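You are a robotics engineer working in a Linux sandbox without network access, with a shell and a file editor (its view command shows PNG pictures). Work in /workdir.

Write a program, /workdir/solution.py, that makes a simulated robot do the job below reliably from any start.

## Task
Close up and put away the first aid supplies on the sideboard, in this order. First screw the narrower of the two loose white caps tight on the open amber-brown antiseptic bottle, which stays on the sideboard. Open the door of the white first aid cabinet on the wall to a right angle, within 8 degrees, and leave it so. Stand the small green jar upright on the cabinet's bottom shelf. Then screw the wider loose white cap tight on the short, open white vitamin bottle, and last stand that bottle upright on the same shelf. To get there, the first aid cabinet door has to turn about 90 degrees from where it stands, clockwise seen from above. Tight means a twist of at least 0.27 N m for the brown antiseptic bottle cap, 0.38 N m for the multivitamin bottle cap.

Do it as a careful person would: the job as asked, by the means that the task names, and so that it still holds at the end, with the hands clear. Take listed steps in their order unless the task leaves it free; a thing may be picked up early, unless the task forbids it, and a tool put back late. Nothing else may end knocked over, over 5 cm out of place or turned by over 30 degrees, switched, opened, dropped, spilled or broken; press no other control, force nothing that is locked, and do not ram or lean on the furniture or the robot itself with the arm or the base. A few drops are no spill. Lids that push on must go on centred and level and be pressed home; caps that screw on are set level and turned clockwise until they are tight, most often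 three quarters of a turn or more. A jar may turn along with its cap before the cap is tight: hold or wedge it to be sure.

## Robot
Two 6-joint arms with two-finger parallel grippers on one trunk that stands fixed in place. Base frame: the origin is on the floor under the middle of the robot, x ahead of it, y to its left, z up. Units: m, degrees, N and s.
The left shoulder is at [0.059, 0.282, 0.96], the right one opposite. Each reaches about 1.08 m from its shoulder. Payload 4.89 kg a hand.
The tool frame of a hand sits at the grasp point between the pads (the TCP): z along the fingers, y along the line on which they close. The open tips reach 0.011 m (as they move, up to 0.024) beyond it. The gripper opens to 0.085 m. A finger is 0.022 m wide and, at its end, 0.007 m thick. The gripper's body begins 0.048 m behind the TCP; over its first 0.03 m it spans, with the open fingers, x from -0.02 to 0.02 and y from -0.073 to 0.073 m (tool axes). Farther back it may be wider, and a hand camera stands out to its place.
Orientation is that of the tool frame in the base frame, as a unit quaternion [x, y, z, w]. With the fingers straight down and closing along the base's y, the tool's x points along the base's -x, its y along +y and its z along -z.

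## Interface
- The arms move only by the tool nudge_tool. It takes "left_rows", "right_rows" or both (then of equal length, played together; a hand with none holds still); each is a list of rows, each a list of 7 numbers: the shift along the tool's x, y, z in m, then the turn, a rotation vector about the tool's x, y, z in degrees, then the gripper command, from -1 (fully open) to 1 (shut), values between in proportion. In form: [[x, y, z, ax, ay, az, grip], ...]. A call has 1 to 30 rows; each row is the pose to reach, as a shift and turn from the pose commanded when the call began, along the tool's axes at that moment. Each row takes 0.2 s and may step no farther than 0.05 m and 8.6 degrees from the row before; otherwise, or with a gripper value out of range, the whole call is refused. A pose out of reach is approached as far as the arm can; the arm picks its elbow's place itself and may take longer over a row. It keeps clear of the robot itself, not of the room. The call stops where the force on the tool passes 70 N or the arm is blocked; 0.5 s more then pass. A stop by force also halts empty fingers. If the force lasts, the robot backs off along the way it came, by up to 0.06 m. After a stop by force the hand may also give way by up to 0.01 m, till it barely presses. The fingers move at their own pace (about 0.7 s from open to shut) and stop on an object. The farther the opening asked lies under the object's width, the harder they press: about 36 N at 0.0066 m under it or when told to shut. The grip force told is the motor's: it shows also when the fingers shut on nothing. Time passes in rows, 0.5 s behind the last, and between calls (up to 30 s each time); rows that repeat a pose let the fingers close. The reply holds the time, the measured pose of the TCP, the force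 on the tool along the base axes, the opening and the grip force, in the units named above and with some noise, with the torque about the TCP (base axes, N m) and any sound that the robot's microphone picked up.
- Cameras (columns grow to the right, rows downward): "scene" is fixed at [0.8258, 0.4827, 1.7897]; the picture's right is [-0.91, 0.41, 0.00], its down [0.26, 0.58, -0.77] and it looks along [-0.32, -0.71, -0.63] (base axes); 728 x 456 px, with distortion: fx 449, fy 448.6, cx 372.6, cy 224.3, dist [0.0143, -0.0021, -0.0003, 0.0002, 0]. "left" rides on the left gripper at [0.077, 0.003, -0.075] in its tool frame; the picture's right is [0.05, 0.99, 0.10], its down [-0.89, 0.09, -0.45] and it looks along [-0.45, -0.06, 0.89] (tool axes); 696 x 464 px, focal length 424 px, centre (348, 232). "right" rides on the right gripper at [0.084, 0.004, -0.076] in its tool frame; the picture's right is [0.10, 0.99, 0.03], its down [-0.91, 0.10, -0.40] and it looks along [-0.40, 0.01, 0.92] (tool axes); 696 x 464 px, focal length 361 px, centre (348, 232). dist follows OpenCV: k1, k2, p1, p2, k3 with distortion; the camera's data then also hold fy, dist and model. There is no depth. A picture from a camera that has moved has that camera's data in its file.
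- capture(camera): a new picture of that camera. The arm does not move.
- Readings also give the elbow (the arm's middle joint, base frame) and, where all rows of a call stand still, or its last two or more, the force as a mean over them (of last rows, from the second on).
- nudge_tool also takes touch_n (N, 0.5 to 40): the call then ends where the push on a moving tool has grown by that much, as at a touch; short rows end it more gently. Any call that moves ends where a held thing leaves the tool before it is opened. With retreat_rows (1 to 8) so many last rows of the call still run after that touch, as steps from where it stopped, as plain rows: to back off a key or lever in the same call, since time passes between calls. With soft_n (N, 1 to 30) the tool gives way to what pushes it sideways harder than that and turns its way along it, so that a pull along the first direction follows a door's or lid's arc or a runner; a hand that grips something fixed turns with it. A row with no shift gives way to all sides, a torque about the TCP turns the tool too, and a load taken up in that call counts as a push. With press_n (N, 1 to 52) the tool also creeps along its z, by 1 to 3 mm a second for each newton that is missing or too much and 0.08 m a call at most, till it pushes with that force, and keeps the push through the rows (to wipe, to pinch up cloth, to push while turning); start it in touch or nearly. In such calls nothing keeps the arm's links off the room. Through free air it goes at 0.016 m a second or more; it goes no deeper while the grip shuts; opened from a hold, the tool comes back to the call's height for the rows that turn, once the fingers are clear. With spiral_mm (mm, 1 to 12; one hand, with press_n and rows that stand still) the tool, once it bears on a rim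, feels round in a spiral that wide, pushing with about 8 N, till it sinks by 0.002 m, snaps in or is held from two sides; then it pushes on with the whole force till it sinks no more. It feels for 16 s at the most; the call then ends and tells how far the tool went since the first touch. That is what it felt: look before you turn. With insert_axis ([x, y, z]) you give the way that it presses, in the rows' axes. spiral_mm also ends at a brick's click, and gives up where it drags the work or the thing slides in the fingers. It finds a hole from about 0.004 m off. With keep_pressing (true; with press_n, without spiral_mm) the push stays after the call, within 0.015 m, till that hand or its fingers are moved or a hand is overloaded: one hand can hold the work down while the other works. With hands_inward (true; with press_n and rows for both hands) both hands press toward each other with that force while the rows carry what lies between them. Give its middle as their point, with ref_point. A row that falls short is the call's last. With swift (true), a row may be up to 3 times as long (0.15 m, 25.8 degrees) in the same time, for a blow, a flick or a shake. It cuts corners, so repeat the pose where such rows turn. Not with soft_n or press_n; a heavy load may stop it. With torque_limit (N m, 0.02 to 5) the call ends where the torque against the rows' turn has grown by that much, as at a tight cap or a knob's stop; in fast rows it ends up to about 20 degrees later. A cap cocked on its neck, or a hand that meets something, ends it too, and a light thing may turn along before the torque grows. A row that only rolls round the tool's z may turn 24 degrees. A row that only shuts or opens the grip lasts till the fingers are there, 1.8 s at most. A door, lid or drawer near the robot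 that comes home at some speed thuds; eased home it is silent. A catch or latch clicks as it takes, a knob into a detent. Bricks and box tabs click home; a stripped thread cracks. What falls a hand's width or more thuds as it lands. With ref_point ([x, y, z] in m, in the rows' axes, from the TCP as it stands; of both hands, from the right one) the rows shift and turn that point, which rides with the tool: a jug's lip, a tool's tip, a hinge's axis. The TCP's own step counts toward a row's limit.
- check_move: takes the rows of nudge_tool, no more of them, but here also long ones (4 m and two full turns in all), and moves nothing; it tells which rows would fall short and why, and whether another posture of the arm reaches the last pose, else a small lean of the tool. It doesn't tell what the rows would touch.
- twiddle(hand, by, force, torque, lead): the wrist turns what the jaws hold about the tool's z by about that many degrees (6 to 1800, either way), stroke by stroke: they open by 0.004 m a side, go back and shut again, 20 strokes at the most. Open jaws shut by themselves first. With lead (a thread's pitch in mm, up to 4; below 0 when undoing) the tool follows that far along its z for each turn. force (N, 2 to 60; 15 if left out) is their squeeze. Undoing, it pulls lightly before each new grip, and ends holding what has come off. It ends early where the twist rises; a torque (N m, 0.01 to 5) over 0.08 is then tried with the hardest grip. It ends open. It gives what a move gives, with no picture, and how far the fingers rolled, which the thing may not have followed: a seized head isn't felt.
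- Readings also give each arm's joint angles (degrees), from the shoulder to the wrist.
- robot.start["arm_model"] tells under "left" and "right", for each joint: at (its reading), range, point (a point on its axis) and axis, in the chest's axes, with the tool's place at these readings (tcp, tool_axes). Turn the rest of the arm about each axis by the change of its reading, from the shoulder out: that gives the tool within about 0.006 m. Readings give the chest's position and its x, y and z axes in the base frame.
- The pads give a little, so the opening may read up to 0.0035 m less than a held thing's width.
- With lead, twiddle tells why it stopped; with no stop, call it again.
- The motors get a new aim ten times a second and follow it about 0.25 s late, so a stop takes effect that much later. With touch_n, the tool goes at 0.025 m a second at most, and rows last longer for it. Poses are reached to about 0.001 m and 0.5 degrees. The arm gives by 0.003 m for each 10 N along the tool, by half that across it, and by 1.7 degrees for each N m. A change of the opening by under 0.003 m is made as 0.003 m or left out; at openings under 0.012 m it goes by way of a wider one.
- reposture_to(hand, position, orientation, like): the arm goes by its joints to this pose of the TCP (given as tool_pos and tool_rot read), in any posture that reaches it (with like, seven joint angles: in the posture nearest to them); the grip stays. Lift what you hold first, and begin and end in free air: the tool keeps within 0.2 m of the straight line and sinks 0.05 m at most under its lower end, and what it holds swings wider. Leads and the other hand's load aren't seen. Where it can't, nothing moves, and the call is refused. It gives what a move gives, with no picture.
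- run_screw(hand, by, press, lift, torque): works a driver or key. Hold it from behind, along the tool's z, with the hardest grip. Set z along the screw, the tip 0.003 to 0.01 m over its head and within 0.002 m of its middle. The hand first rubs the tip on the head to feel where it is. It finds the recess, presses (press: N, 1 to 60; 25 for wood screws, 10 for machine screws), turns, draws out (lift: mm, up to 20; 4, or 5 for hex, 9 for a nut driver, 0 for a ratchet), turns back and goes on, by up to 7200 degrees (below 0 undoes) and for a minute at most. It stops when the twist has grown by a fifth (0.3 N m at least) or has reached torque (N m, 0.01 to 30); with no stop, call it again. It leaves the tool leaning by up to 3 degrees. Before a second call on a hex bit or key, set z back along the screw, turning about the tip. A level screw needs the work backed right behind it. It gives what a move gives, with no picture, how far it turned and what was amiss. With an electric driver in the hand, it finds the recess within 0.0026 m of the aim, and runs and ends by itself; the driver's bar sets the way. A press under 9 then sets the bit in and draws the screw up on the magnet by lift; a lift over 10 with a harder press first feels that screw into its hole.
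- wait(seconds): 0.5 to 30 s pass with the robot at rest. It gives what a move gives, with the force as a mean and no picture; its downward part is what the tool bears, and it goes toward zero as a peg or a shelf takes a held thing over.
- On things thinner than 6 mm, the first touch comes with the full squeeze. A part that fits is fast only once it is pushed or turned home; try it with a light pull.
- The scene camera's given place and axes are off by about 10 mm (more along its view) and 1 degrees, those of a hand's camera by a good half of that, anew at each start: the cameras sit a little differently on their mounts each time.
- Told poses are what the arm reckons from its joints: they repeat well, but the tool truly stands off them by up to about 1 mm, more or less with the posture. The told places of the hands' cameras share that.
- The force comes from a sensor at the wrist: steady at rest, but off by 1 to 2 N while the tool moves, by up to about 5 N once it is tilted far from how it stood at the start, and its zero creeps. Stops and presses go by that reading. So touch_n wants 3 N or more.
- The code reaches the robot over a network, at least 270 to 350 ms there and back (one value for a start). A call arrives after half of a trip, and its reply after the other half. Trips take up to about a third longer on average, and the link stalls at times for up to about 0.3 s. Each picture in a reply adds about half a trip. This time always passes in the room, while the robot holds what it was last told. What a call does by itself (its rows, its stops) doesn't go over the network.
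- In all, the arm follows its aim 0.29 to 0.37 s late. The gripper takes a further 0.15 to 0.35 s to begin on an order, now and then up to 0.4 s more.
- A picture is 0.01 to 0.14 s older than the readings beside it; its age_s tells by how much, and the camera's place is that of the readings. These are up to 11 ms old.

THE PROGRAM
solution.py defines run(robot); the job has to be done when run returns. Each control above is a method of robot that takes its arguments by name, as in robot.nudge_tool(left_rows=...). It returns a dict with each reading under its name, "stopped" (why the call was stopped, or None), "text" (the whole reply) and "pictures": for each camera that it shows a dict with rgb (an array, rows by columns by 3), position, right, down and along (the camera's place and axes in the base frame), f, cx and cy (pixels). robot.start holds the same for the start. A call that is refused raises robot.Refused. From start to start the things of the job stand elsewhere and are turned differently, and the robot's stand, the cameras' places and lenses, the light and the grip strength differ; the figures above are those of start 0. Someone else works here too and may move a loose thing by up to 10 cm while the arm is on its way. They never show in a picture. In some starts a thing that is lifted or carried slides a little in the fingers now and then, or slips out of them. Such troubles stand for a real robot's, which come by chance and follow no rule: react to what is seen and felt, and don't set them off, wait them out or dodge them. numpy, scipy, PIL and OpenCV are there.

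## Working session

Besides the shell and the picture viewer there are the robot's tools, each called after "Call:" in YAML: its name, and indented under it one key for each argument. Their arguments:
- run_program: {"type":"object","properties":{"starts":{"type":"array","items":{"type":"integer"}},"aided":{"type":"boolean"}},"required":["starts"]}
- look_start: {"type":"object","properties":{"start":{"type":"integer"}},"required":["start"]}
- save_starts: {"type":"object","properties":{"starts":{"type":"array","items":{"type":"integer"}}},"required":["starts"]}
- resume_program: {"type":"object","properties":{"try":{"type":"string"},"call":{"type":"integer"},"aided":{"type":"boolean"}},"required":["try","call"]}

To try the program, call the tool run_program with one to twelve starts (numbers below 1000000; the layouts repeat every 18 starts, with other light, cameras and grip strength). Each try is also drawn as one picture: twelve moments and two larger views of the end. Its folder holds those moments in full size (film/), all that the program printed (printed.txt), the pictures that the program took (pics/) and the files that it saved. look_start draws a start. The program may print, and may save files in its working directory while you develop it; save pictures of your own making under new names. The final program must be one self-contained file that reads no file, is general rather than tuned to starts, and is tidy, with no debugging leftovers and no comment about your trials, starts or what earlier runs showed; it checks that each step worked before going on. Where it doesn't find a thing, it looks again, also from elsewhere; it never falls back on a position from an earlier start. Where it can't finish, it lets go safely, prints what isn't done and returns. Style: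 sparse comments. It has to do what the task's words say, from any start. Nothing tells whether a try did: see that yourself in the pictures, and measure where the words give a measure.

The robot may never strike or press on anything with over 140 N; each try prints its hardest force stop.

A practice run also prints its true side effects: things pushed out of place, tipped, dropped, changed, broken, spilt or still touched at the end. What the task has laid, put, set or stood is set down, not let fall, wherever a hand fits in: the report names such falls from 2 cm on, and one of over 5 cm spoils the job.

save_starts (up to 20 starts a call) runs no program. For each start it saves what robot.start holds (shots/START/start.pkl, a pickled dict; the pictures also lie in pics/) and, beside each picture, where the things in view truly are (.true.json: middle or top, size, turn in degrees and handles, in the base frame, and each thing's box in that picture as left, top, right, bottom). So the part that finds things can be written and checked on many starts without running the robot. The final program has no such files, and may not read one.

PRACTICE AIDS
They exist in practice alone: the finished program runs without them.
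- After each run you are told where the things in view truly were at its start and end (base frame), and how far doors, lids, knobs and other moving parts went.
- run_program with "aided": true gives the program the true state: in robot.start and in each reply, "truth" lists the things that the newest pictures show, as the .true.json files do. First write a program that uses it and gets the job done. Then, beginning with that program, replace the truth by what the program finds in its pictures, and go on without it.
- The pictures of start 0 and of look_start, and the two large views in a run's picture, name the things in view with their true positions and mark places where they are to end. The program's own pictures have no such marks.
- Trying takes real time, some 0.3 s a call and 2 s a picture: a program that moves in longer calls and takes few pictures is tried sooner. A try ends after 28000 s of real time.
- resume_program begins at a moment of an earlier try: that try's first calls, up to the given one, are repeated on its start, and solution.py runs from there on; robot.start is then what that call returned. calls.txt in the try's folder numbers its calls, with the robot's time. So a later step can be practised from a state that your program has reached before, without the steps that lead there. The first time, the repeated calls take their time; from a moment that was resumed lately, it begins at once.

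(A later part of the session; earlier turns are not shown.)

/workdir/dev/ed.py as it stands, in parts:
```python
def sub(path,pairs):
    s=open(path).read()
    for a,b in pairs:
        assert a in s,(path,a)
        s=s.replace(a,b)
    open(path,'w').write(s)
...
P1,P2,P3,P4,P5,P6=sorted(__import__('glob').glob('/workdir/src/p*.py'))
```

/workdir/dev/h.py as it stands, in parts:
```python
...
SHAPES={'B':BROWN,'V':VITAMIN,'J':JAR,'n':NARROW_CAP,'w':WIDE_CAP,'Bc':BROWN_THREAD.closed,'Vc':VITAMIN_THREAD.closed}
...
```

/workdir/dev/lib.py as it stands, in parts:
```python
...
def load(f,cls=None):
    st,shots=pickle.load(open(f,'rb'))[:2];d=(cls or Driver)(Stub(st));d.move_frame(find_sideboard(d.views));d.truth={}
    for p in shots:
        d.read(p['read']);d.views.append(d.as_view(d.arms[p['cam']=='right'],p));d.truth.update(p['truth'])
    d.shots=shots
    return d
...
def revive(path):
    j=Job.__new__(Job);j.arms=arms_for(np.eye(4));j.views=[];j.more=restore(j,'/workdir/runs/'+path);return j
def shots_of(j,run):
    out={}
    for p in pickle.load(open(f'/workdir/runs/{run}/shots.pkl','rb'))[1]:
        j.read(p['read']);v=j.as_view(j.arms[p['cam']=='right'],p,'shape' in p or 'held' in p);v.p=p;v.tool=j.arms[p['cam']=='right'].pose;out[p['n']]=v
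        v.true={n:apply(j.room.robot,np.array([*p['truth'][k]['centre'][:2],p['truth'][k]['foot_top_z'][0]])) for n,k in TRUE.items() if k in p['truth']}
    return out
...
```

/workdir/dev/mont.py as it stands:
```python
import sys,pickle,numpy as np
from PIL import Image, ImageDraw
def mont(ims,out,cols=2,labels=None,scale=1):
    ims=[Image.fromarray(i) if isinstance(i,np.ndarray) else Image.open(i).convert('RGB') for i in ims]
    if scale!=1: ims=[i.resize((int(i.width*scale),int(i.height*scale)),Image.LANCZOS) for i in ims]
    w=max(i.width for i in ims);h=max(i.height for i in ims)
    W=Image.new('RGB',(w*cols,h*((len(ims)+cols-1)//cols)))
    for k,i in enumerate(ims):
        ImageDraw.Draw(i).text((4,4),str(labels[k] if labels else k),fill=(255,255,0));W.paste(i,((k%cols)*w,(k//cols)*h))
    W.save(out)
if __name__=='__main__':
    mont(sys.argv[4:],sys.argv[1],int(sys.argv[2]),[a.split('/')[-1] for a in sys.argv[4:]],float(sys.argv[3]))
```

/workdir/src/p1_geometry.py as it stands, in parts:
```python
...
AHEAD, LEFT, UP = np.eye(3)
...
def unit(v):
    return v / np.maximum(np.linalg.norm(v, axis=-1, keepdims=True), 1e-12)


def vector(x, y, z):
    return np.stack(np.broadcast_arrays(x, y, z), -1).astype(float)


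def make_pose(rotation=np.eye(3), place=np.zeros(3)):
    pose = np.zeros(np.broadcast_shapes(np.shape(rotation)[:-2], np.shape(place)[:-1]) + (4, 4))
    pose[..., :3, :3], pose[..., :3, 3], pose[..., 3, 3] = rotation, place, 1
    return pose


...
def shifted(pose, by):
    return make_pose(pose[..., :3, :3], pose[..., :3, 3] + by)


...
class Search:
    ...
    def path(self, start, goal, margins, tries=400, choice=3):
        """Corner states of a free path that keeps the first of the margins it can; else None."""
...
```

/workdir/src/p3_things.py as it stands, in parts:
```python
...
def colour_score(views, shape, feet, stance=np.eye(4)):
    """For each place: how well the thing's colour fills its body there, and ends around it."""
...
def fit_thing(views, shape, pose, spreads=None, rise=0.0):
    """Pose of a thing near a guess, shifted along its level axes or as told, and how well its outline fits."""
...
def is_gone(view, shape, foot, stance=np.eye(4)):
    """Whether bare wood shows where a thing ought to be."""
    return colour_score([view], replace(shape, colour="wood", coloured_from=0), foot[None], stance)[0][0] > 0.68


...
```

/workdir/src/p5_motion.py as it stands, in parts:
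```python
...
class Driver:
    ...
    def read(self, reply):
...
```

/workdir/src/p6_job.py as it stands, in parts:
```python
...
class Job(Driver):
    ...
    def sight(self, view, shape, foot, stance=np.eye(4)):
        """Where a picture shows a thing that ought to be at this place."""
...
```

```bash
cd /workdir && wc -l src/*.py && cat src/p6_job.py
```

```text
   513 src/p1_geometry.py
   313 src/p2_pictures.py
   161 src/p3_things.py
   440 src/p4_plans.py
   240 src/p5_motion.py
   401 src/p6_job.py
  2068 total


# ---------------------------------------------------------------- the job

# Where each camera looks from, at what, and where the top of its picture points.
TABLE_LOOKS = {"left": (((-0.45, 0.75, 0.45), (-0.25, 0.65, 0), (-1, 0, 0)),
                        ((-0.36, 0.55, 0.42), (-0.2, 0.35, 0), (-0.5, 1, 0)),
                        ((-0.55, 0.35, 0.45), (-0.22, 0.33, 0), (-1, 0, 0)),
                        ((-0.38, 0.3, 0.42), (-0.12, 0.33, 0), (-1, -0.5, 0))),
               "right": (((-0.33, -0.1, 0.4), (-0.2, 0.15, 0), (-0.4, -1, 0)),
                         ((-0.38, 0.15, 0.45), (-0.26, 0.16, 0), (-1, 0, 0)),
                         ((-0.4, 0.45, 0.45), (-0.26, 0.48, 0), (-1, 0.5, 0)),
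                         ((-0.6, 0.15, 0.38), (-0.2, 0.25, 0), (-1, 0, 0)))}
DOOR_LOOKS = {"left": ((-0.72, 0.45, 0.5), (-0.15, 0.2, 0.53), -LEFT),
              "right": ((-0.72, 0.0, 0.5), (-0.15, 0.2, 0.53), -LEFT)}
OPEN_DOOR_LOOK = ((-0.75, -0.05, 0.5), (-0.25, 0.33, 0.5), -LEFT)
SHELF_LOOK = ((-0.5, 0.2, 0.44), (-0.08, 0.25, 0.37), -LEFT)

SQUEEZE, ATTEMPTS = 0.013, 5


class Job(Driver):
    def __init__(self, robot):
        super().__init__(robot)
        self.turned, self.tight, self.shelved = {BROWN_THREAD: 0, VITAMIN_THREAD: 0}, set(), {}
        self.tours, self.dropped = 0, set()
        self.trail = []  # earlier places of the antiseptic bottle, each with the turn that restores it

    def steps(self):
        return [("finding the supplies", self.survey),
                ("capping the antiseptic bottle", lambda: self.cap(BROWN_THREAD)),
                ("leaving the antiseptic bottle in its place", self.put_back),
                ("getting the jar within reach", lambda: self.plan(Planner.staging, JAR, VITAMIN_THREAD.closed)),
                ("opening the cabinet", self.open_door),
                ("finding room on the shelf", self.check_shelf),
                ("putting the green jar away", lambda: self.shelve(JAR, VITAMIN_THREAD.closed)),
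                ("capping the vitamin bottle", lambda: self.cap(VITAMIN_THREAD)),
                ("putting the vitamin bottle away", lambda: self.shelve(VITAMIN_THREAD.closed)),
                ("checking that the door still stands open", self.open_door)]

    def attempt(self, step):
        for count in range(ATTEMPTS):
            try:
                if count and self.room.hinge is not None:
                    self.recover()
                return step()
            except (Trouble, self.robot.Refused) as trouble:
                NOTE("trouble", self, trouble)
                if count == ATTEMPTS - 1:
                    raise

    # Looking

    def tour(self, with_door=False):
        """Pictures of the sideboard and the door; later tours take them from other places."""
        table, door, stray = [], [], 0.04 * (self.tours > 0)
        self.tours += 1
        for arm in self.arms:
            self.park(self.other(arm))
            table += [self.look(arm, eye + RANDOM.normal(size=3) * (stray, stray, 0), *aim)
                      for eye, *aim in TABLE_LOOKS[arm.name]]
            door += [self.look(arm, *DOOR_LOOKS[arm.name])] if with_door else []
        return list(filter(None, table)), list(filter(None, door))

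    def survey(self):
        if self.arms[0].rest is None:
            self.move_frame(find_sideboard(self.views))
        for arm in self.arms:
            arm.rest = resting_joints(arm, self.other(arm), self.room)
        table, door = self.tour(with_door=True)
        self.views = table + door
        corrections, points = calibrate(self.views)
        self.mounts = {name: mount @ corrections[name] for name, mount in self.mounts.items()}
        self.move_frame(refine_sideboard([self.place(view) for view in self.views], points))
        self.woods = wood_tones(table)
        self.room = replace(self.room, hinge=find_cabinet(door))
        self.find_things(table)
        self.views = door

    def find_things(self, views):
        """Map the sideboard anew. Gives the states of the things that have fallen over."""
        views = [self.place(view).mask(*self.room.door_balls()) for view in views]
        things = {JAR: find_thing(views, JAR)}
        for thread in self.turned:
            things |= find_bottle(views, thread, thread in self.tight)
        fallen = {shape: state for shape in self.dropped if (state := find_fallen(views, shape)) is not None}
        things |= {shape: state[:3] for shape, state in fallen.items()}
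        things = {shape: foot for shape, foot in things.items() if foot is not None and shape not in self.shelved}
        ends = [(shape, apply(yaw_pose(state[3], state[:3]), share * shape.height * AHEAD))
                for shape, state in fallen.items() for share in (-0.3, 0.4)]
        clutter = distance_field(map_clutter(views, [*things.items(), *ends]))
        self.room = replace(self.room, things=things | self.shelved, clutter=clutter)
        NOTE("things", self)
        NOTE("fallen", list(fallen.values()))
        return fallen

    def recover(self):
        for arm in sorted(self.arms, key=lambda arm: -arm.pose[2, 3]):
            if arm.pose[2, 3] < 0.18:
                self.back_off(arm, shifted(arm.aim, vector(0, 0, np.linspace(0, 0.2 - arm.pose[2, 3], 12))))
        for arm in self.arms * 2:
            with suppress(NoWay):
                self.park(arm)
        self.check_door()
        for shape, state in self.find_things(self.tour()[0]).items():
            self.transfer(*self.plan(Planner.righting, shape, state))

    def look_with_either(self, look, name):
        for arm in self.arms[::-1]:
            self.park(self.other(arm))
            if view := self.look(arm, *look):
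                return view
        raise Trouble(f"the {name} cannot be seen")

    def sight(self, view, shape, foot, stance=np.eye(4)):
        """Where a picture shows a thing that ought to be at this place."""
        ray = unit(foot + shape.height / 2 * UP - view.eye)
        pose, agreement = fit_thing([view], shape, shifted(stance, foot), rise=0.0032 * (abs(ray[2]) < 0.3))
        NOTE("sight", self, view, shape, pose, agreement, foot)
        error = (pose[:3, 3] - stance[:3, 3] - foot) * (1, 1, 0)
        if agreement < 0.42 or is_gone(view, shape, foot + error, stance):
            raise Trouble(f"the {shape.name} is not where it should be")
        # A level view tells distance poorly, so small shifts along it are not believed.
        along, doubt = unit(ray * (1, 1, 0)), 0.004 * ramp(abs(ray[2]), 0.6, 0.2)
        return foot + error - along * np.clip(error @ along, -doubt, doubt)

    # Handling

    def holds(self, arm, radius):
        return 1.62 * radius < arm.width < 2 * radius + 0.004

    def clasp(self, arm, radius, name):
        self.set_opening(arm, 2 * radius - SQUEEZE)
        if not self.holds(arm, radius):
            NOTE("clasp", arm.width, 2 * radius)
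            raise Trouble(f"the {arm.name} hand has missed the {name}")

    @contextmanager
    def hand_at(self, hand, state):
        """Move in from the standoff; let go and draw back afterwards, whatever happens."""
        arm = hand.arm
        try:
            self.line(arm, hand.pose(state, STANDOFF - 0.02), hand.pose(state))
            yield state
        finally:
            self.set_opening(arm, hand.opening)
            away = np.linalg.inv(hand.pose(state)) @ hand.pose(state, np.linspace(0, STANDOFF, 8))
            self.back_off(arm, arm.aim @ away)

    def reach(self, move, foot=None):
        arm, shape = move.grip.arm, move.grip.shape
        self.travel(arm, move.grip.joints(move.start, STANDOFF), move.grip.opening)
        view = self.capture(arm, close_up=True)
        stance = yaw_pose(move.start[3]) @ shape.fallen if move.grip.fallen else np.eye(4)
        foot = self.sight(view, shape, self.room.where(shape) if foot is None else foot, stance)
        for other, place in self.room.things.items():
            if other is not shape and is_gone(view, other, place):
                raise Trouble(f"the {other.name} has been moved")
        return self.hand_at(move.grip, np.append(foot, move.start[3]))

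    @contextmanager
    def carrying(self, grip, legs):
        """Grip a thing and carry it, checking the grip as it rises. After trouble it is brought back."""
        arm, shape = grip.arm, grip.shape
        space = Planner(self.arms, self.room).carrying(grip)
        parts = [paced(arm, *leg, pace=0.6) for leg in legs]
        self.clasp(arm, grip.radius, shape.name)
        width = arm.width
        try:
            NOTE("held", self, grip)
            for rows, (_, to_joints) in zip(parts, legs):
                if len(rows):
                    self.follow(arm, rows, space if to_joints is np.asarray else None)
                if abs(arm.width - width) > 0.003:
                    raise Trouble(f"the {shape.name} has slipped")
            NOTE("held", self, grip)
            yield
            if not self.holds(arm, grip.radius):
                raise Trouble(f"the {shape.name} has slipped out")
        except (Trouble, self.robot.Refused):
            NOTE("held", self, grip)
            self.dropped |= {shape} - {NARROW_CAP, WIDE_CAP}
            self.read(self.robot.wait(seconds=0.5))
            if self.holds(arm, grip.radius):
                self.bring_back(space, np.vstack(parts), 0.04 if abs(arm.width - width) > 0.003 else 0.02)
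            raise

    def bring_back(self, space, rows, lift):
        """Retrace a carry, keeping that far over its start, and lower the thing till it stands."""
        arm = space.arm
        start = arm.forward(rows[0])
        rows = rows[np.linalg.norm(rows - arm.joints, axis=1).argmin()::-1]
        poses = arm.forward(rows)
        lacking = start[2, 3] + lift - poses[:, 2, 3]
        higher = arm.inverse(shifted(poses, vector(0, 0, lacking)), posture_of(rows[-1]))
        rows = np.where((lacking[:, None] > 0) & np.isfinite(higher[lacking > 0]).all(), higher, rows)
        with suppress(Trouble, self.robot.Refused):
            if self.line(arm, arm.forward(rows[0]), touch_n=10):
                return
            self.follow(arm, rows, space)
        if arm.width > arm.opening + 0.002:
            self.creep(arm, shifted(arm.aim, (start[2, 3] - 0.007 - arm.aim[2, 3]) * UP), touch_n=4)

    def set_down(self, move, state):
        grip, arm, shape, legs = move.arrival or move.grip, move.grip.arm, move.grip.shape, move.legs(state)
        into_cabinet, tracked = move.goal[2] > 0, shape.name == BROWN.name
        if into_cabinet:
            legs[-1][0].pop()
        try:
            with self.carrying(grip, legs):
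                if into_cabinet and self.creep(arm, grip.pose(move.path[-1]), touch_n=5):
                    raise Trouble(f"the {shape.name} has met the cabinet")
                if not self.creep(arm, grip.pose(raised(move.goal, -0.009)), touch_n=4):
                    raise Trouble(f"the {shape.name} finds no footing")
        finally:
            now = grip.state(arm.pose, move.goal)
            if tracked:
                self.trail = [earlier + (0, 0, 0, state[3] - now[3]) for earlier in self.trail + [state * (1, 1, 0, 0)]]
        NOTE("lower", ((now - move.goal) * 1000)[:3].round(1))
        self.room = self.room.with_thing(shape, (*now[:2], move.goal[2]))
        if into_cabinet:
            self.shelved[shape] = self.room.where(shape)
        return now

    def transfer(self, move):
        arm, shape = move.grip.arm, move.grip.shape
        self.park(self.other(arm))
        with self.reach(move) as state:
            self.set_down(move, state)
        foot = self.sight(self.capture(arm, close_up=True), shape, self.room.where(shape))
        self.room = self.room.with_thing(shape, foot)

    def plan(self, step, *details):
        """The moves of a step, after making the shifts that prepare it."""
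        plan = first(step(Planner(self.arms, self.room), *details) for _ in range(3))
        NOTE("plan", plan)
        if plan is None:
            raise Trouble("no free way was found")
        for move in plan[0]:
            self.transfer(move)
        return plan[1]

    # Capping

    def cap(self, thread):
        if thread in self.tight:
            return
        bring, *fetches, turn = self.plan(Planner.capping, thread)
        holder, bottle = bring.grip.arm, bring.grip.shape
        self.park(self.other(holder))
        with self.reach(bring) as state:
            if bring.path:
                state = self.set_down(bring, state)
                self.set_opening(holder, bring.grip.opening)
            self.clasp(holder, bottle.radius, bottle.name)
            self.room = self.room.with_thing(bottle, bring.grip.state(holder.pose, state)[:3] * (1, 1, 0))
            for fetch in fetches:
                with self.reach(fetch) as lying:
                    self.seat(thread, fetch, lying)
            with self.reach(turn, self.room.where(thread.closed) + thread.seat * UP) as seated:
                self.screw(thread, turn, seated)
            self.tight.add(thread)
            if thread is BROWN_THREAD and bring.path:
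                self.park(self.other(holder))
                self.set_down(bring.undone(thread.closed), state)

    def seat(self, thread, move, state):
        """Carry a cap over its bottle, see how both stand, and feel it down onto the neck."""
        grip, arm = move.grip, move.grip.arm
        with self.carrying(grip, move.legs(state)):
            view = self.capture(arm, close_up=True)
            foot = self.room.where(thread.bottle)
            bottle, agreement = fit_thing([view], thread.bottle, make_pose(place=foot))
            NOTE("sight", self, view, thread.bottle, bottle, agreement, foot)
            foot = bottle[:3, 3] if agreement > 0.35 else foot
            held = arm.pose @ np.linalg.inv(grip.local)
            cap, agreement = fit_thing([view], thread.cap, held, (0.0024, 0.001, 0.0016))
            NOTE("sight", self, view, thread.cap, cap, agreement, held[:3, 3])
            goal = np.array([*(foot[:2] + agreement * (held - cap)[:2, 3]), thread.seat, move.goal[3]])

            def on_rim():
                return grip.state(arm.pose, goal)[2] > goal[2] + 0.004

            over = grip.pose(raised(goal, thread.bottle.height - thread.seat + 0.008))
            self.line(arm, over)
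            for press in (4, 4, 8):
                touched = self.creep(arm, grip.pose(raised(goal, -0.008)), touch_n=4)
                NOTE("touch", ((grip.state(arm.pose, goal) - goal) * 1000)[:3].round(1))
                if on_rim():
                    self.play(arm, [arm.aim] * 3, press_n=press, spiral_mm=7, insert_axis=(-arm.aim[2, :3]).tolist())
                    NOTE("spiral", ((grip.state(arm.pose, goal) - goal) * 1000)[:3].round(1))
                if not on_rim() or self.line(arm, shifted(arm.aim, 0.004 * UP), over, touch_n=8):
                    break
            if on_rim() or not touched:
                raise Trouble(f"the {thread.cap.name} does not go onto the neck")
            foot = grip.state(arm.pose, goal)[:3] * (1, 1, 0)
        self.room = self.room.without(thread.bottle, thread.cap).with_thing(thread.closed, foot)
        self.turned[thread] = 0

    def screw(self, thread, move, state):
        """Turn a cap stroke by stroke till it is tight. One that binds early is backed off first."""
        grip, arm = move.grip, move.grip.arm
        helix, sweep = np.array([0, 0, -PITCH / (2 * np.pi), -1]), move.start[3] - move.goal[3]
        for _ in range(int(8 * np.pi / sweep)):
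            start = raised(state, helix[2] * min(self.turned[thread], 3 * np.pi))
            stroke = start + np.outer(np.arange(0, sweep + DEG, 5 * DEG), helix)
            self.regrip(grip, stroke, 0)
            idle = arm.torque[2]
            binds = self.play(arm, grip.pose(stroke[1:]), torque_limit=0.2) or arm.torque[2] - idle > 0.2
            now = grip.state(arm.pose, stroke.mean(0))
            self.turned[thread] += start[3] - now[3]
            if binds and self.turned[thread] < 120 * DEG:
                NOTE("cocked", round(self.turned[thread] / DEG), (arm.torque[2] - idle).round(2))
                self.follow(arm, paced(arm, [now, start], grip.joints))
                self.regrip(grip, stroke, -1)
                self.play(arm, grip.pose(stroke[::-1]), torque_limit=1)
                self.turned[thread] = 0
            elif binds and self.tighten(arm, now[:3], idle + 2 * thread.twist):
                NOTE("tight", round(self.turned[thread] / DEG), now[2].round(4), (arm.torque[2] - idle).round(2))
                return
        raise Trouble(f"the {thread.cap.name} does not get tight")

    def regrip(self, grip, stroke, end):
        self.set_opening(grip.arm, grip.opening)
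        self.follow(grip.arm, paced(grip.arm, [grip.state(grip.arm.pose, stroke.mean(0)), stroke[end]], grip.joints))
        self.clasp(grip.arm, grip.shape.radius, grip.shape.name)

    def tighten(self, arm, centre, torque):
        for _ in range(10):
            if arm.torque[2] <= torque:
                self.play(arm, [yaw_pose(-2 * DEG, centre) @ shifted(arm.aim, -centre)])
        return arm.torque[2] > torque

    def put_back(self):
        """Return the antiseptic bottle to its place and heading, by way of earlier places if need be."""
        bottle = BROWN_THREAD.closed
        for _ in range(3):
            if not self.trail or (np.linalg.norm(self.room.where(bottle) - self.trail[0][:3]) < 0.03
                                  and abs(wrapped(self.trail[0][3])) < 15 * DEG):
                return
            self.transfer(*self.plan(Planner.returning, bottle, self.trail))
        raise Trouble(f"the {bottle.name} is not back in its place")

    # The cabinet

    def check_door(self):
        if self.room.door:
            view = self.look_with_either(OPEN_DOOR_LOOK, "door")
            self.room = replace(self.room, door=find_door_angle(view, self.room.hinge, self.room.door))
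            NOTE("angle", (self.room.door / DEG).round(1), view.eye.round(2))

    def open_door(self):
        for _ in range(5):
            self.check_door()
            if abs(self.room.door - DOOR_TARGET) < 4 * DEG:
                return
            swing = Planner(self.arms, self.room).opening(DOOR_TARGET)
            if swing is None:
                raise Trouble("no hand can swing the door")
            NOTE("swing", swing[0].arm.name, swing[0].posture, swing[0].pushes, (swing[1][[0, -1]] / DEG).round().tolist())
            self.swing_door(*swing)
        raise Trouble("the door does not stay at a right angle")

    def swing_door(self, swing, states):
        arm, shares = swing.arm, eased(3 * len(states) + 4) * (len(states) - 1)
        rows = np.column_stack([np.interp(shares, range(len(states)), column) for column in states.T])
        poses = swing.pose(rows)
        self.park(self.other(arm))
        self.travel(arm, swing.joints(states[0], STANDOFF), swing.opening)
        with self.hand_at(swing, states[0]):
            if not swing.pushes:
                self.clasp(arm, KNOB_RADIUS, "knob")
            try:
                self.play(arm, poses)
            finally:
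                reached = np.linalg.norm(poses[:, :3, 3] - arm.pose[:3, 3], axis=1).argmin()
                self.room = replace(self.room, door=rows[reached, 0])

    def check_shelf(self):
        view = self.look_with_either(SHELF_LOOK, "shelf")
        self.room = replace(self.room, shelf_boxes=shelf_contents(view, self.room.hinge))
        NOTE("shelf", view.eye.round(2), [(round(low[1], 3), round(top[1], 3)) for low, top in self.room.shelf_boxes])

    def shelve(self, shape, later=None):
        if shape in self.shelved:
            view = self.look_with_either(SHELF_LOOK, "shelf")
            self.shelved[shape] = self.sight(view, shape, self.shelved.pop(shape))
        else:
            self.transfer(*self.plan(Planner.shelving, shape, later))


def run(robot):
    job = Job(robot)
    steps = job.steps()
    try:
        while steps:
            job.attempt(steps[0][1])
            steps.pop(0)
        print("Both bottles are capped, the cabinet stands open and the supplies are on its bottom shelf.")
    except (Trouble, robot.Refused) as trouble:
        print(f"Stopped: {trouble}. Not done: {', '.join(name for name, _ in steps)}.")
```

```bash
cd /workdir && cat src/p3_things.py && cat dev/t49.py dev/ed.py dev/build.sh
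```

```text
# ---------------------------------------------------------------- things on the sideboard

def wood_tones(views):
    """The tones of the sideboard's top in each camera."""
    spots, tones = grid(np.arange(-0.4, 0, 0.01), np.arange(0.02, 0.6, 0.01), [0]), {}
    for view in views:
        pixels = view.project(spots)
        tones.setdefault(view.camera, []).extend(sample(view.tones, pixels[view.sees(pixels)]))
    return {camera: np.median(seen, 0) for camera, seen in tones.items()}


def outline_of(shape, pose, view):
    """The view, with points and outward normals of the outline that a round thing has in it."""
    eye = apply(np.linalg.inv(pose), view.eye)
    radii, heights = np.array(shape.outline).T
    outward, upward = np.r_[0, np.diff(heights), 0], np.r_[-1, -np.diff(radii), 1]
    points, tangents = [], []
    for k, (radius, height) in enumerate(shape.outline):
        ring = circle(radius, height, 48)
        around = unit(ring * (1, 1, 0))
        below, above = (np.sum((outward[j] * around + upward[j] * UP) * (eye - ring), 1) > 0 for j in (k, k + 1))
        if shape.mouth_shows and eye[2] > height == heights[-1]:
            below = ~above
        points.append(ring[below != above])
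        tangents.append(np.cross(UP, around[below != above]) * np.where(above, 1, -1)[below != above, None])
        if k and abs(share := (radius - upward[k] / outward[k] * (eye[2] - height)) / np.hypot(*eye[:2])) < 1:
            for side in (-1, 1):
                turn = yaw_pose(np.arctan2(eye[1], eye[0]) + side * np.arccos(share))
                low, high = apply(turn, vector(radii[k - 1:k + 1], 0, heights[k - 1:k + 1]))
                points.append(np.linspace(low, high, int(np.linalg.norm(high - low) / 0.002) + 2)[1:-1])
                tangents.append(np.broadcast_to(side * (high - low), points[-1].shape))
    points, tangents = np.vstack(points), np.vstack(tangents)
    sight = unit(eye - points)
    way = points[:, None] + np.arange(0.003, 0.07, 0.003)[:, None] * sight[:, None]
    shown = (np.hypot(way[..., 0], way[..., 1]) > shape.radius_at(way[..., 2]) - 0.0003).all(1)
    return view, apply(pose, points[shown]), unit(np.cross(tangents, sight))[shown] @ pose[:3, :3].T


def colour_score(views, shape, feet, stance=np.eye(4)):
    """For each place: how well the thing's colour fills its body there, and ends around it."""
    levels = np.linspace(shape.coloured_from + 0.004, 0.8 * shape.height, 3)
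    body = np.vstack([circle(0.7 * shape.radius_at(z), z, 6) for z in levels])
    air = np.vstack([circle(shape.radius_at(z) + 0.012, z, 8) for z in (0, shape.height)]
                    + [circle(0.005, shape.height + 0.03, 4)])
    shares = []
    for points in (apply(stance, body), apply(stance, air)):
        total, count = 0, 0.2 * len(points)
        for view in views:
            pixels = view.project(feet[:, None] + points)
            seen = view.sees(pixels)
            total = total + (sample(view.colours[shape.colour], pixels) * seen).sum(1)
            count = count + seen.sum(1)
        shares.append(total / count)
    return shares[0], 1 - shares[1]


def fit_thing(views, shape, pose, spreads=None, rise=0.0):
    """Pose of a thing near a guess, shifted along its level axes or as told, and how well its outline fits."""
    spreads = spreads or np.where(np.abs(pose[2, :3]) < 0.5, 0.008, rise)
    outlines = [outline_of(shape, pose, view) for view in views]

    def score(tries):
        return sum(edge_score(view, points + (tries @ pose[:3, :3].T)[:, None], normals).sum(1)
                   for view, points, normals in outlines)

    pose = pose @ make_pose(place=scan(score, np.zeros(3), (spreads, 0.0008)))
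    axes = pose[:3, :3].T[np.flatnonzero(spreads)]
    for _ in range(2):
        amounts, agreement = fit_edges([outline_of(shape, pose, view) for view in views], lambda _: axes)
        pose = shifted(pose, amounts @ axes)
    return pose, agreement


def likely_places(views, shape, stances, count, near=None):
    """The places, on the sideboard or close round a given one, where the colours suit a thing best."""
    if near is None:
        feet = grid(np.arange(-TABLE_DEPTH, -shape.radius, 0.006), np.arange(0, 0.85, 0.006), [0])
    else:
        feet = near + grid(*[(-0.004, 0, 0.004)] * 2, [0])
    filled, ended = np.stack([colour_score(views, shape, feet, stance) for stance in stances], 1)
    score, places = (filled ** 2 * ended * (filled > 0.4)).max(0), []
    while len(places) < count and score.max() > 0.05:
        places.append(feet[score.argmax()])
        score[np.linalg.norm(feet - places[-1], axis=1) < 0.016] = 0
    return places


def best_match(views, shape, guesses):
    """How far the best of these poses exceeds the least believable fit, and that pose refined."""
    found = []
    for guess in guesses:
        pose, agreement = fit_thing(views, shape, guess)
        (filled,), (ended,) = colour_score(views, shape, np.zeros((1, 3)), pose)
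        found.append((agreement * ramp(filled, 0.25, 0.6) * ramp(ended, 0.1, 0.4), pose))
        DEBUG.append((agreement, filled, ended, pose[:3, 3]))
    quality, pose = max(found, key=lambda match: match[0], default=(0, None))
    return quality - {"white": 0.6, "pale": 0.52}.get(shape.colour, 0.4), pose


def find_thing(views, shape, near=None):
    """Foot of a thing that stands upright on the sideboard or close to a place; None if not seen."""
    places = likely_places(views, shape, [np.eye(4)], 12, near)
    excess, pose = best_match(views, shape, [make_pose(place=place) for place in places])
    return pose[:3, 3] if excess > 0 else None


def find_fallen(views, shape):
    """Place and heading of a thing if it lies on its side; else None."""
    upright = [make_pose(place=place) for place in likely_places(views, shape, [np.eye(4)], 12)]
    stances = yaw_pose(np.arange(0, 360, 10) * DEG) @ shape.fallen
    lying = [shifted(stance, place) for place in likely_places(views, shape, stances[:18:3], 3) for stance in stances]
    excess, pose = best_match(views, shape, upright + lying)
    if pose is None or pose[2, 2] > 0.5:
        return None
    middle = pose @ np.linalg.inv(shape.fallen)
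    excess, pose = best_match(views, shape, middle @ yaw_pose(np.arange(-6, 7, 2) * DEG) @ shape.fallen)
    middle = pose @ np.linalg.inv(shape.fallen)
    return np.array([*middle[:2, 3], 0, np.arctan2(middle[1, 0], middle[0, 0])]) if excess > 0 else None


def find_bottle(views, thread, tight):
    """Feet of a bottle and its cap, or of the two as one where the cap sits on the neck."""
    cap = None if tight else find_thing(views, thread.cap)
    bottle = find_thing(views, thread.closed if cap is None else thread.bottle)
    if cap is None and bottle is not None:
        if tight or find_thing(views, thread.cap, bottle + thread.seat * UP) is not None:
            return {thread.closed: bottle}
    return {thread.bottle: bottle, thread.cap: cap}


def is_gone(view, shape, foot, stance=np.eye(4)):
    """Whether bare wood shows where a thing ought to be."""
    return colour_score([view], replace(shape, colour="wood", coloured_from=0), foot[None], stance)[0][0] > 0.68


def map_clutter(views, known):
    """Which cells over the sideboard may hold something other than the known (shape, foot) pairs."""
    xs, ys, heights = (corner + CELL * np.arange(count) for corner, count in zip(FIELD_CORNER, FIELD_CELLS))
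    ground, votes = vector(xs[:, None], ys, 0), np.zeros(FIELD_CELLS, np.float32)
    for view in views:
        bare = cv2.morphologyEx(view.colours["wood"] * view.unmasked, cv2.MORPH_OPEN, np.ones((5, 5)))
        _, patches, sizes, _ = cv2.connectedComponentsWithStats(np.uint8(bare > 0.3))
        bare *= sizes[patches, cv2.CC_STAT_AREA] > 3000
        votes += np.dstack([sample(bare, view.project(ground + height * UP)) for height in heights])
    doubtful = votes < 0.8
    gap = np.minimum.reduce([post_distance(ground, foot, shape.radius, 1) for shape, foot in known], initial=1)
    covered = (ndimage.binary_fill_holes(doubtful[:, :, 0] | doubtful[:, :, 1]) & (gap > 0.008)
               & (box_distance(ground, (0.006 - TABLE_DEPTH, 0.006, -1), (-0.006, 9, 1)) < 0))
    solid = ndimage.binary_opening(covered, iterations=3)
    aside = ndimage.distance_transform_edt(~solid) * CELL
    tops = np.logical_and.accumulate(doubtful, 2).sum(2) * CELL * solid
    tops = np.minimum(ndimage.maximum_filter(tops, 13), TALLEST_CLUTTER)
    overhang = np.interp(heights, (0, 0.1, 0.15), (0.002, 0.01, 0.025))
    filled = doubtful & (heights <= tops[..., None]) & (aside[..., None] <= overhang)
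    filled[:, :, :3] |= (covered & (gap > 0.02))[..., None]
    return filled


DEBUG = []
import lib
from lib import *
from multiprocessing import Pool
def one(run):
    j=revive(run+'/k0.pkl');out=[];got=[];rng=np.random.default_rng(1)
    lib.NOTE=lambda k,*a:got.append(a[4])
    L=open(f'/workdir/runs/{run}/log.txt').read()
    for n,v in shots_of(j,run).items():
        p=v.p
        if 'shape' not in p or L.count(f'sight #{n} ')>1 or p['foot'][2]>.01: continue
        sh=[s for s in SHAPES.values() if s.name==p['shape'] and abs(s.height-p['closed'])<1e-4][0]
        try: T=j.sight(v,sh,p['foot'])
        except Trouble: out.append((sh.name,0,0,99,99,got[-1]));continue
        al=unit((T-v.eye)*(1,1,0));out.append((sh.name,0,1,0,0,got[-1]))
        for d in (6,10,13,17,22,30,45,70):
            t=rng.uniform(0,6.3)
            try: f=j.sight(v,sh,T+d*1e-3*vector(np.cos(t),np.sin(t),0));e=(f-T)*1e3;out.append((sh.name,d,1,abs(e@al),abs(e@np.cross(UP,al)),got[-1]))
            except Trouble: out.append((sh.name,d,0,0,0,got[-1]))
    return out
if __name__=='__main__':
    runs=[r for r in sorted(os.listdir('/workdir/runs')) if r[:3] in sys.argv[1:] and os.path.exists(f'/workdir/runs/{r}/shots.pkl')]
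    X=sum(Pool(2).map(one,runs),[])
    for name in sorted({x[0] for x in X}):
        Y=np.array([x[1:] for x in X if x[0]==name]);Z=Y[Y[:,0]==0];print(name,len(Z),'true agr',np.sort(Z[:,4])[:4].round(2),'rejected',(Z[:,1]==0).sum())
        print('   ',*[f"{d:.0f}:{(y:=Y[Y[:,0]==d])[:,1].sum():.0f}/{((y[:,2]>10)|(y[:,3]>5)).sum()}" for d in np.unique(Y[:,0])[1:]],'false agr',np.sort(Y[(Y[:,0]>0)&((Y[:,2]>10)|(Y[:,3]>5)),4])[::-1][:8].round(2))
def sub(path,pairs):
    s=open(path).read()
    for a,b in pairs:
        assert a in s,(path,a)
        s=s.replace(a,b)
    open(path,'w').write(s)
def between(path,a,b,new):
    s=open(path).read();i=s.index(a);j=s.index(b,i) if b else len(s);open(path,'w').write(s[:i]+new+s[j:])
P1,P2,P3,P4,P5,P6=sorted(__import__('glob').glob('/workdir/src/p*.py'))
#!/bin/bash
# usage: dev/build.sh [extra dev files appended]
cd /workdir && cat src/p*.py "$@" > solution.py && python3 -m py_compile solution.py && wc -l solution.py
```

```bash
cd /workdir && cat > dev/t50.py <<'EOF'
import lib,pickle
from lib import *
from multiprocessing import Pool
def one(run):
    j=revive(run+'/k0.pkl');out=[];rng=np.random.default_rng(1)
    lib.NOTE=lambda k,*a:None
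    L=open(f'/workdir/runs/{run}/log.txt').read()
    for n,v in shots_of(j,run).items():
        p=v.p
        if 'shape' not in p or L.count(f'sight #{n} ')>1 or p['foot'][2]>.01: continue
        sh=[s for s in SHAPES.values() if s.name==p['shape'] and abs(s.height-p['closed'])<1e-4][0]
        try: T=j.sight(v,sh,p['foot'])
        except Trouble: continue
        al=unit((T-v.eye)*(1,1,0))
        for d in (0,6,10,13,17,22,30,45,70):
            t=rng.uniform(0,6.3)
            foot=T+d*1e-3*vector(np.cos(t),np.sin(t),0) if d else p['foot']
            ray = unit(foot + sh.height / 2 * UP - v.eye);rise=0.0032*(abs(ray[2])<0.3)
            pose,ag=fit_thing([v],sh,make_pose(place=foot),rise=rise)
            wide,ag2=fit_thing([v],sh,make_pose(place=foot),(0.024,0.024,0))
            (f,),(e,)=colour_score([v],sh,np.zeros((1,3)),pose)
            er=pose[:3,3]-T
            out.append((sh.name,d,ag,ag2,np.linalg.norm((wide-pose)[:2,3])*1e3,f,e,is_gone(v,sh,pose[:3,3]),abs(er@al)*1e3,abs(er@np.cross(UP,al))*1e3,np.linalg.norm((pose[:3,3]-foot)[:2])*1e3,ray[2]))
    return out
if __name__=='__main__':
    runs=[r for r in sorted(os.listdir('/workdir/runs')) if r[:3] in sys.argv[1:] and os.path.exists(f'/workdir/runs/{r}/shots.pkl')]
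    X=sum(Pool(2).map(one,runs),[])
    pickle.dump(X,open('/tmp/t50.pkl','wb'))
EOF
cd dev && time OMP_NUM_THREADS=1 python3 t50.py 030 043 && python3 - <<'EOF'
import pickle,numpy as np
np.set_printoptions(suppress=True,linewidth=150,precision=2)
X=pickle.load(open('/tmp/t50.pkl','rb'))
for name in sorted({x[0] for x in X}):
    Y=np.array([x[1:] for x in X if x[0]==name],float);Z=Y[Y[:,0]==0]
    print(name,len(Z),'true: offs',np.sort(Z[:,9])[-4:],'filled',np.sort(Z[:,4])[:4],'ended',np.sort(Z[:,5])[:3],'gain',np.sort(Z[:,2]-Z[:,1])[-3:])
    F=Y[(Y[:,1]>.42)&(Y[:,6]==0)&((Y[:,7]>10)|(Y[:,8]>5))]
    print('  false',len(F),'caught by wide',((F[:,2]>F[:,1]+.05)&(F[:,3]>4)).sum())
    print(F[~((F[:,2]>F[:,1]+.05)&(F[:,3]>4))][:25])
EOF
```

```text
antiseptic bottle 63 true: offs [5.17 5.62 6.01 7.02] filled [0.55 0.56 0.57 0.6 ] ended [0.81 0.82 0.82] gain [0.01 0.02 0.04]
  false 29 caught by wide 26
[[45.    0.43  0.45 36.8   0.    0.94  0.   11.65 43.69 10.03  0.02]
 [45.    0.46  0.35  6.22  0.    1.    0.    0.12 49.07  7.95 -0.16]
 [10.    0.65  0.65  9.63  0.73  0.91  0.   10.13  0.13 12.77  0.  ]]
green jar 35 true: offs [6.58 6.63 6.67 7.16] filled [0.57 0.59 0.61 0.61] ended [0.5  0.51 0.54] gain [0.01 0.01 0.02]
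  false 31 caught by wide 25
[[30.    0.46  0.46  0.    0.61  0.72  0.   35.18  1.98  7.99 -0.64]
 [45.    0.52  0.48 19.21  0.81  0.65  0.   37.16  0.28 10.03 -0.14]
 [30.    0.43  0.44 26.77  0.69  0.75  0.   30.83  1.36  6.54 -0.68]
 [45.    0.56  0.56 40.38  0.64  0.72  0.   50.61  6.19  8.33 -0.1 ]
 [45.    0.42  0.47 14.58  0.7   0.77  0.   39.35  9.63  8.83 -0.12]
 [30.    0.51  0.51 21.58  0.72  0.88  0.   22.27  0.12  9.11 -0.26]]
narrow cap 20 true: offs [1.26 1.49 1.69 2.35] filled [0.75 0.82 0.83 0.83] ended [0.47 0.53 0.92] gain [0. 0. 0.]
  false 0 caught by wide 0
[]
vitamin bottle 45 true: offs [5.16 5.17 5.43 5.96] filled [0.78 0.79 0.8  0.82] ended [0.21 0.26 0.27] gain [0.01 0.01 0.03]
  false 0 caught by wide 0
[]
wide cap 20 true: offs [2.01 2.45 2.98 3.36] filled [0.8  0.81 0.83 0.83] ended [0.41 0.42 0.48] gain [0. 0. 0.]
  false 0 caught by wide 0
[]
real	2m15.968s
user	4m16.026s
sys	0m8.426s
```

```bash
cd /workdir/dev && python3 - <<'EOF'
from ed import *
sub(P3,[("def fit_thing(views, shape, pose, spreads=None, rise=0.0):","def fit_thing(views, shape, pose, spreads=None, span=0.008, rise=0.0):"),
("< 0.5, 0.008, rise)","< 0.5, span, rise)")])
sub(P6,[("""        error = (pose[:3, 3] - stance[:3, 3] - foot) * (1, 1, 0)
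        if agreement < 0.42 or is_gone""","""        _, rival = fit_thing([view], shape, shifted(stance, foot), span=0.024)
        error = (pose[:3, 3] - stance[:3, 3] - foot) * (1, 1, 0)
        if agreement < max(0.42, rival - 0.08) or is_gone""")])
EOF
cd .. && grep -n "DEBUG" src/*.py; dev/build.sh dev/h.py dev/e9.py; cat dev/h.py dev/e9.py; cd dev; OMP_NUM_THREADS=1 python3 t49.py 030 043
```

```text
src/p2_pictures.py:282:    DEBUG.append((band.max() * 100, agreement, spots.reshape(-1, 3)[band.argmax()] - LETTERING))
src/p3_things.py:97:        DEBUG.append((agreement, filled, ended, pose[:3, 3]))
src/p3_things.py:161:DEBUG = []
2152 solution.py

import pickle,time,traceback,io,glob,os
np.set_printoptions(precision=4,suppress=True,linewidth=200)
TRUE={BROWN.name:'brown antiseptic bottle',VITAMIN.name:'multivitamin bottle',JAR.name:'green balm jar',NARROW_CAP.name:'brown antiseptic bottle cap',WIDE_CAP.name:'multivitamin bottle cap'}
STD=('tool_pos','tool_rot','_force','_torque','_width','joint angles','elbow','chest','pictures','text','truth','clock','joints allow','so far','stopped in row','mean force')
class Tap:
    def __init__(s,r): s.r=r;s.start=r.start;s.Refused=r.Refused;s.truth={};s.shots=[];s.last=r.start;s.note(r.start);s.n=0;s.loud=False;s.calls={}
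    def note(s,o):
        t=o.get('truth') or []
        for x in (t['things'] if isinstance(t,dict) else t): s.truth[x['name']]=x
        if 'left_tool_pos' in o: s.last=o
        return o
    def __getattr__(s,k):
        f=getattr(s.r,k)
        def g(**a):
            try: o=s.note(f(**a))
            except s.Refused as e: say('# after',s.n,'REFUSED',k,np.round(a.get('like',0)),str(e)[:300],loud=True);raise
            s.n+=1;s.calls[s.n]=(k,a,{q:v for q,v in o.items() if q not in('pictures','text','truth')});x={q:str(v).split('; the commanded')[0] for q,v in o.items() if v is not None and not any(w in q for w in STD)}
            if x and (s.loud or not any(w in x.get('stopped','') for w in('as was asked','it sank and','amount asked')) or len(x)>1+('it sank' in x['stopped'])): say('#',s.n,k,x,loud=True)
            return o
        return g
    def capture(s,camera):
        s.n+=1;o=s.note(s.r.capture(camera=camera));p=dict(o['pictures'][camera]);p.update(n=s.n,cam=camera,read={k:v for k,v in s.last.items() if k not in('pictures','text','truth','arm_model')},truth=dict(s.truth));s.shots.append(p);return o
    def save(s):
        pickle.dump((dict(s.start),s.shots),open('shots.pkl','wb'));pickle.dump(s.calls,open('rec.pkl','wb'));open('log.txt','w').write('\n'.join(LOG)+'\n')
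def true_foot(job,shape):
    t=job.robot.truth.get(TRUE[shape.name])
    if t: return apply(job.room.robot,np.array([*t['centre'][:2],t['foot_top_z'][0]])),t.get('tilt'),t.get('yaw')
    return np.full(3,np.nan),None,None
LOG=[]
def say(*a,loud=False):
    t=' '.join(' '.join(str(x).split()) for x in a);LOG.append(t)
    if loud: print(t[:160])
def NOTE(kind,*a):
    if kind=='sight':
        job,view,shape,pose,agr,foot=a;tf,tilt,_=true_foot(job,shape);job.robot.shots[-1].update(shape=shape.name,foot=foot,closed=shape.height)
        wood=max(colour_score([view],replace(s,colour='wood',coloured_from=0),f[None])[0][0] for s,f in job.room.things.items())
        say(f'sight #{job.robot.n} {shape.name} agr {agr:.2f} wood {wood:.2f} off',((pose[:3,3]-foot)*1e3).round(1),'err',((pose[:3,3]-tf)*1e3).round(1),tilt)
    elif kind=='trouble': say('TROUBLE #',a[0].robot.n,str(a[1])[:200],loud=True);keep(a[0],f't{a[0].robot.n}')
    elif kind=='things': say('things',[(s.name[:4],(f*1e3).round().astype(int).tolist(),np.linalg.norm((f-true_foot(a[0],s)[0])*1e3).round(1)) for s,f in a[0].room.things.items()])
    elif kind=='held':
        job,g=a
        if not job.robot.truth: return say('held #',job.robot.n,g.arm.width)
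        job.capture(g.arm);job.robot.shots[-1].update(held=g.shape.name,closed=g.shape.height,local=g.local);tf,tilt,_=true_foot(job,g.shape)
        say('held #',job.robot.n,(apply(g.local@np.linalg.inv(g.arm.pose),tf)*1e3).round(1),tilt,g.arm.width)
    elif kind=='plan': say('plan',ps(a[0]))
    else: say(kind,*a)
def gs(g):
    z=g.local[:3,2];return f"{g.arm.name[0]}{tuple(g.posture)} p{round(np.arcsin(-z[2])/DEG)}{'+' if g.local[1,1]<0 else '-'}"
def lean(m): return '' if m.change is None else ' lean%d'%max(np.arccos((m.grip.arm.forward(np.linspace(a,b,30))@np.linalg.inv(m.grip.local))[:,2,2].clip(-1,1)).max()/DEG for a,b in zip(m.change,m.change[1:]))
def ms(m): return f"{gs(m.grip)}{lean(m)} y{round(m.start[3]/DEG)}>{round(m.goal[3]/DEG)} {m.goal[:2].round(2)} d{np.linalg.norm((m.goal-m.start)[:2]):.2f}"
def ps(p): return 'NONE' if p is None else ' | '.join(['S:'+ms(m) for m in p[0]]+[ms(m) for m in p[1]])
SHAPES={'B':BROWN,'V':VITAMIN,'J':JAR,'n':NARROW_CAP,'w':WIDE_CAP,'Bc':BROWN_THREAD.closed,'Vc':VITAMIN_THREAD.closed}
def keep(job,name,**more):
    class P(pickle.Pickler):
        def persistent_id(s,o):
            if isinstance(o,Shape): return 'S'+[k for k,v in SHAPES.items() if v==o][0]
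            if isinstance(o,Thread): return 'CBROWN_THREAD' if o==BROWN_THREAD else 'CVITAMIN_THREAD'
            if isinstance(o,Arm): return 'A'+o.name
            if isinstance(o,type) and o in (Room,Grip,Move,Swing): return 'C'+o.__name__
    room=replace(job.room,clutter=None if job.room.clutter is None else np.packbits(job.room.clutter<0))
    with open(name+'.pkl','wb') as f: P(f).dump(dict(room=room,arms=[dict(a.__dict__) for a in job.arms],job={k:v for k,v in job.__dict__.items() if k not in('robot','arms','views','room')},more=more))
    say('kept',name,'call',job.robot.n,'t',round(job.robot.last['clock']))
def restore(job,path):
    class U(pickle.Unpickler):
        def persistent_load(s,k): return SHAPES[k[1:]] if k[0]=='S' else job.arms[k=='Aright'] if k[0]=='A' else globals()[k[1:]]
    d=U(open(path,'rb')).load();r=d['room'];job.__dict__.update(d['job'])
    job.room=replace(r,clutter=None if r.clutter is None else distance_field(np.unpackbits(r.clutter)[:np.prod(FIELD_CELLS)].reshape(FIELD_CELLS).astype(bool)))
    for a,x in zip(job.arms,d['arms']): a.__dict__.update(x)
    return d['more']
def resumed(robot,path):
    robot=Tap(robot);j=Job.__new__(Job);j.robot=robot;j.arms=[Arm('left',[.06,.42,.96]),Arm('right',[.06,-.42,.96])];j.views=[]
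    more=restore(j,'/workdir/runs/'+path);j.read(robot.start);return robot,j,more

def run(robot):
    robot=Tap(robot);j=Job(robot);ok='FAILED'
    try:
        for k,(name,step) in enumerate(j.steps()):
            j.attempt(step);keep(j,f'k{k}')
        ok='DONE'
    except Exception: LOG.append(traceback.format_exc());print(''.join(traceback.format_exc().splitlines(True)[-1:]))
    finally: robot.save()
    print(ok,k,'cpu',round(time.process_time()))
antiseptic bottle 64 true agr [0.41 0.53 0.6  0.64] rejected 1
    6:63/0 10:55/0 13:33/2 17:4/3 22:0/0 30:0/0 45:1/1 70:0/0 false agr [0.79 0.78 0.65 0.64 0.47 0.43]
green jar 35 true agr [0.52 0.63 0.64 0.64] rejected 0
    6:35/0 10:33/0 13:12/2 17:4/3 22:2/2 30:0/0 45:3/3 70:2/2 false agr [0.71 0.66 0.65 0.63 0.59 0.58 0.57 0.55]
narrow cap 20 true agr [0.76 0.8  0.85 0.86] rejected 0
    6:20/0 10:17/0 13:0/0 17:0/0 22:0/0 30:0/0 45:0/0 70:0/0 false agr []
vitamin bottle 45 true agr [0.6  0.62 0.64 0.66] rejected 0
    6:45/0 10:38/0 13:23/0 17:0/0 22:1/1 30:0/0 45:0/0 70:0/0 false agr [0.43]
wide cap 20 true agr [0.67 0.7  0.73 0.74] rejected 0
    6:20/0 10:14/0 13:10/0 17:0/0 22:0/0 30:0/0 45:0/0 70:0/0 false agr []
```

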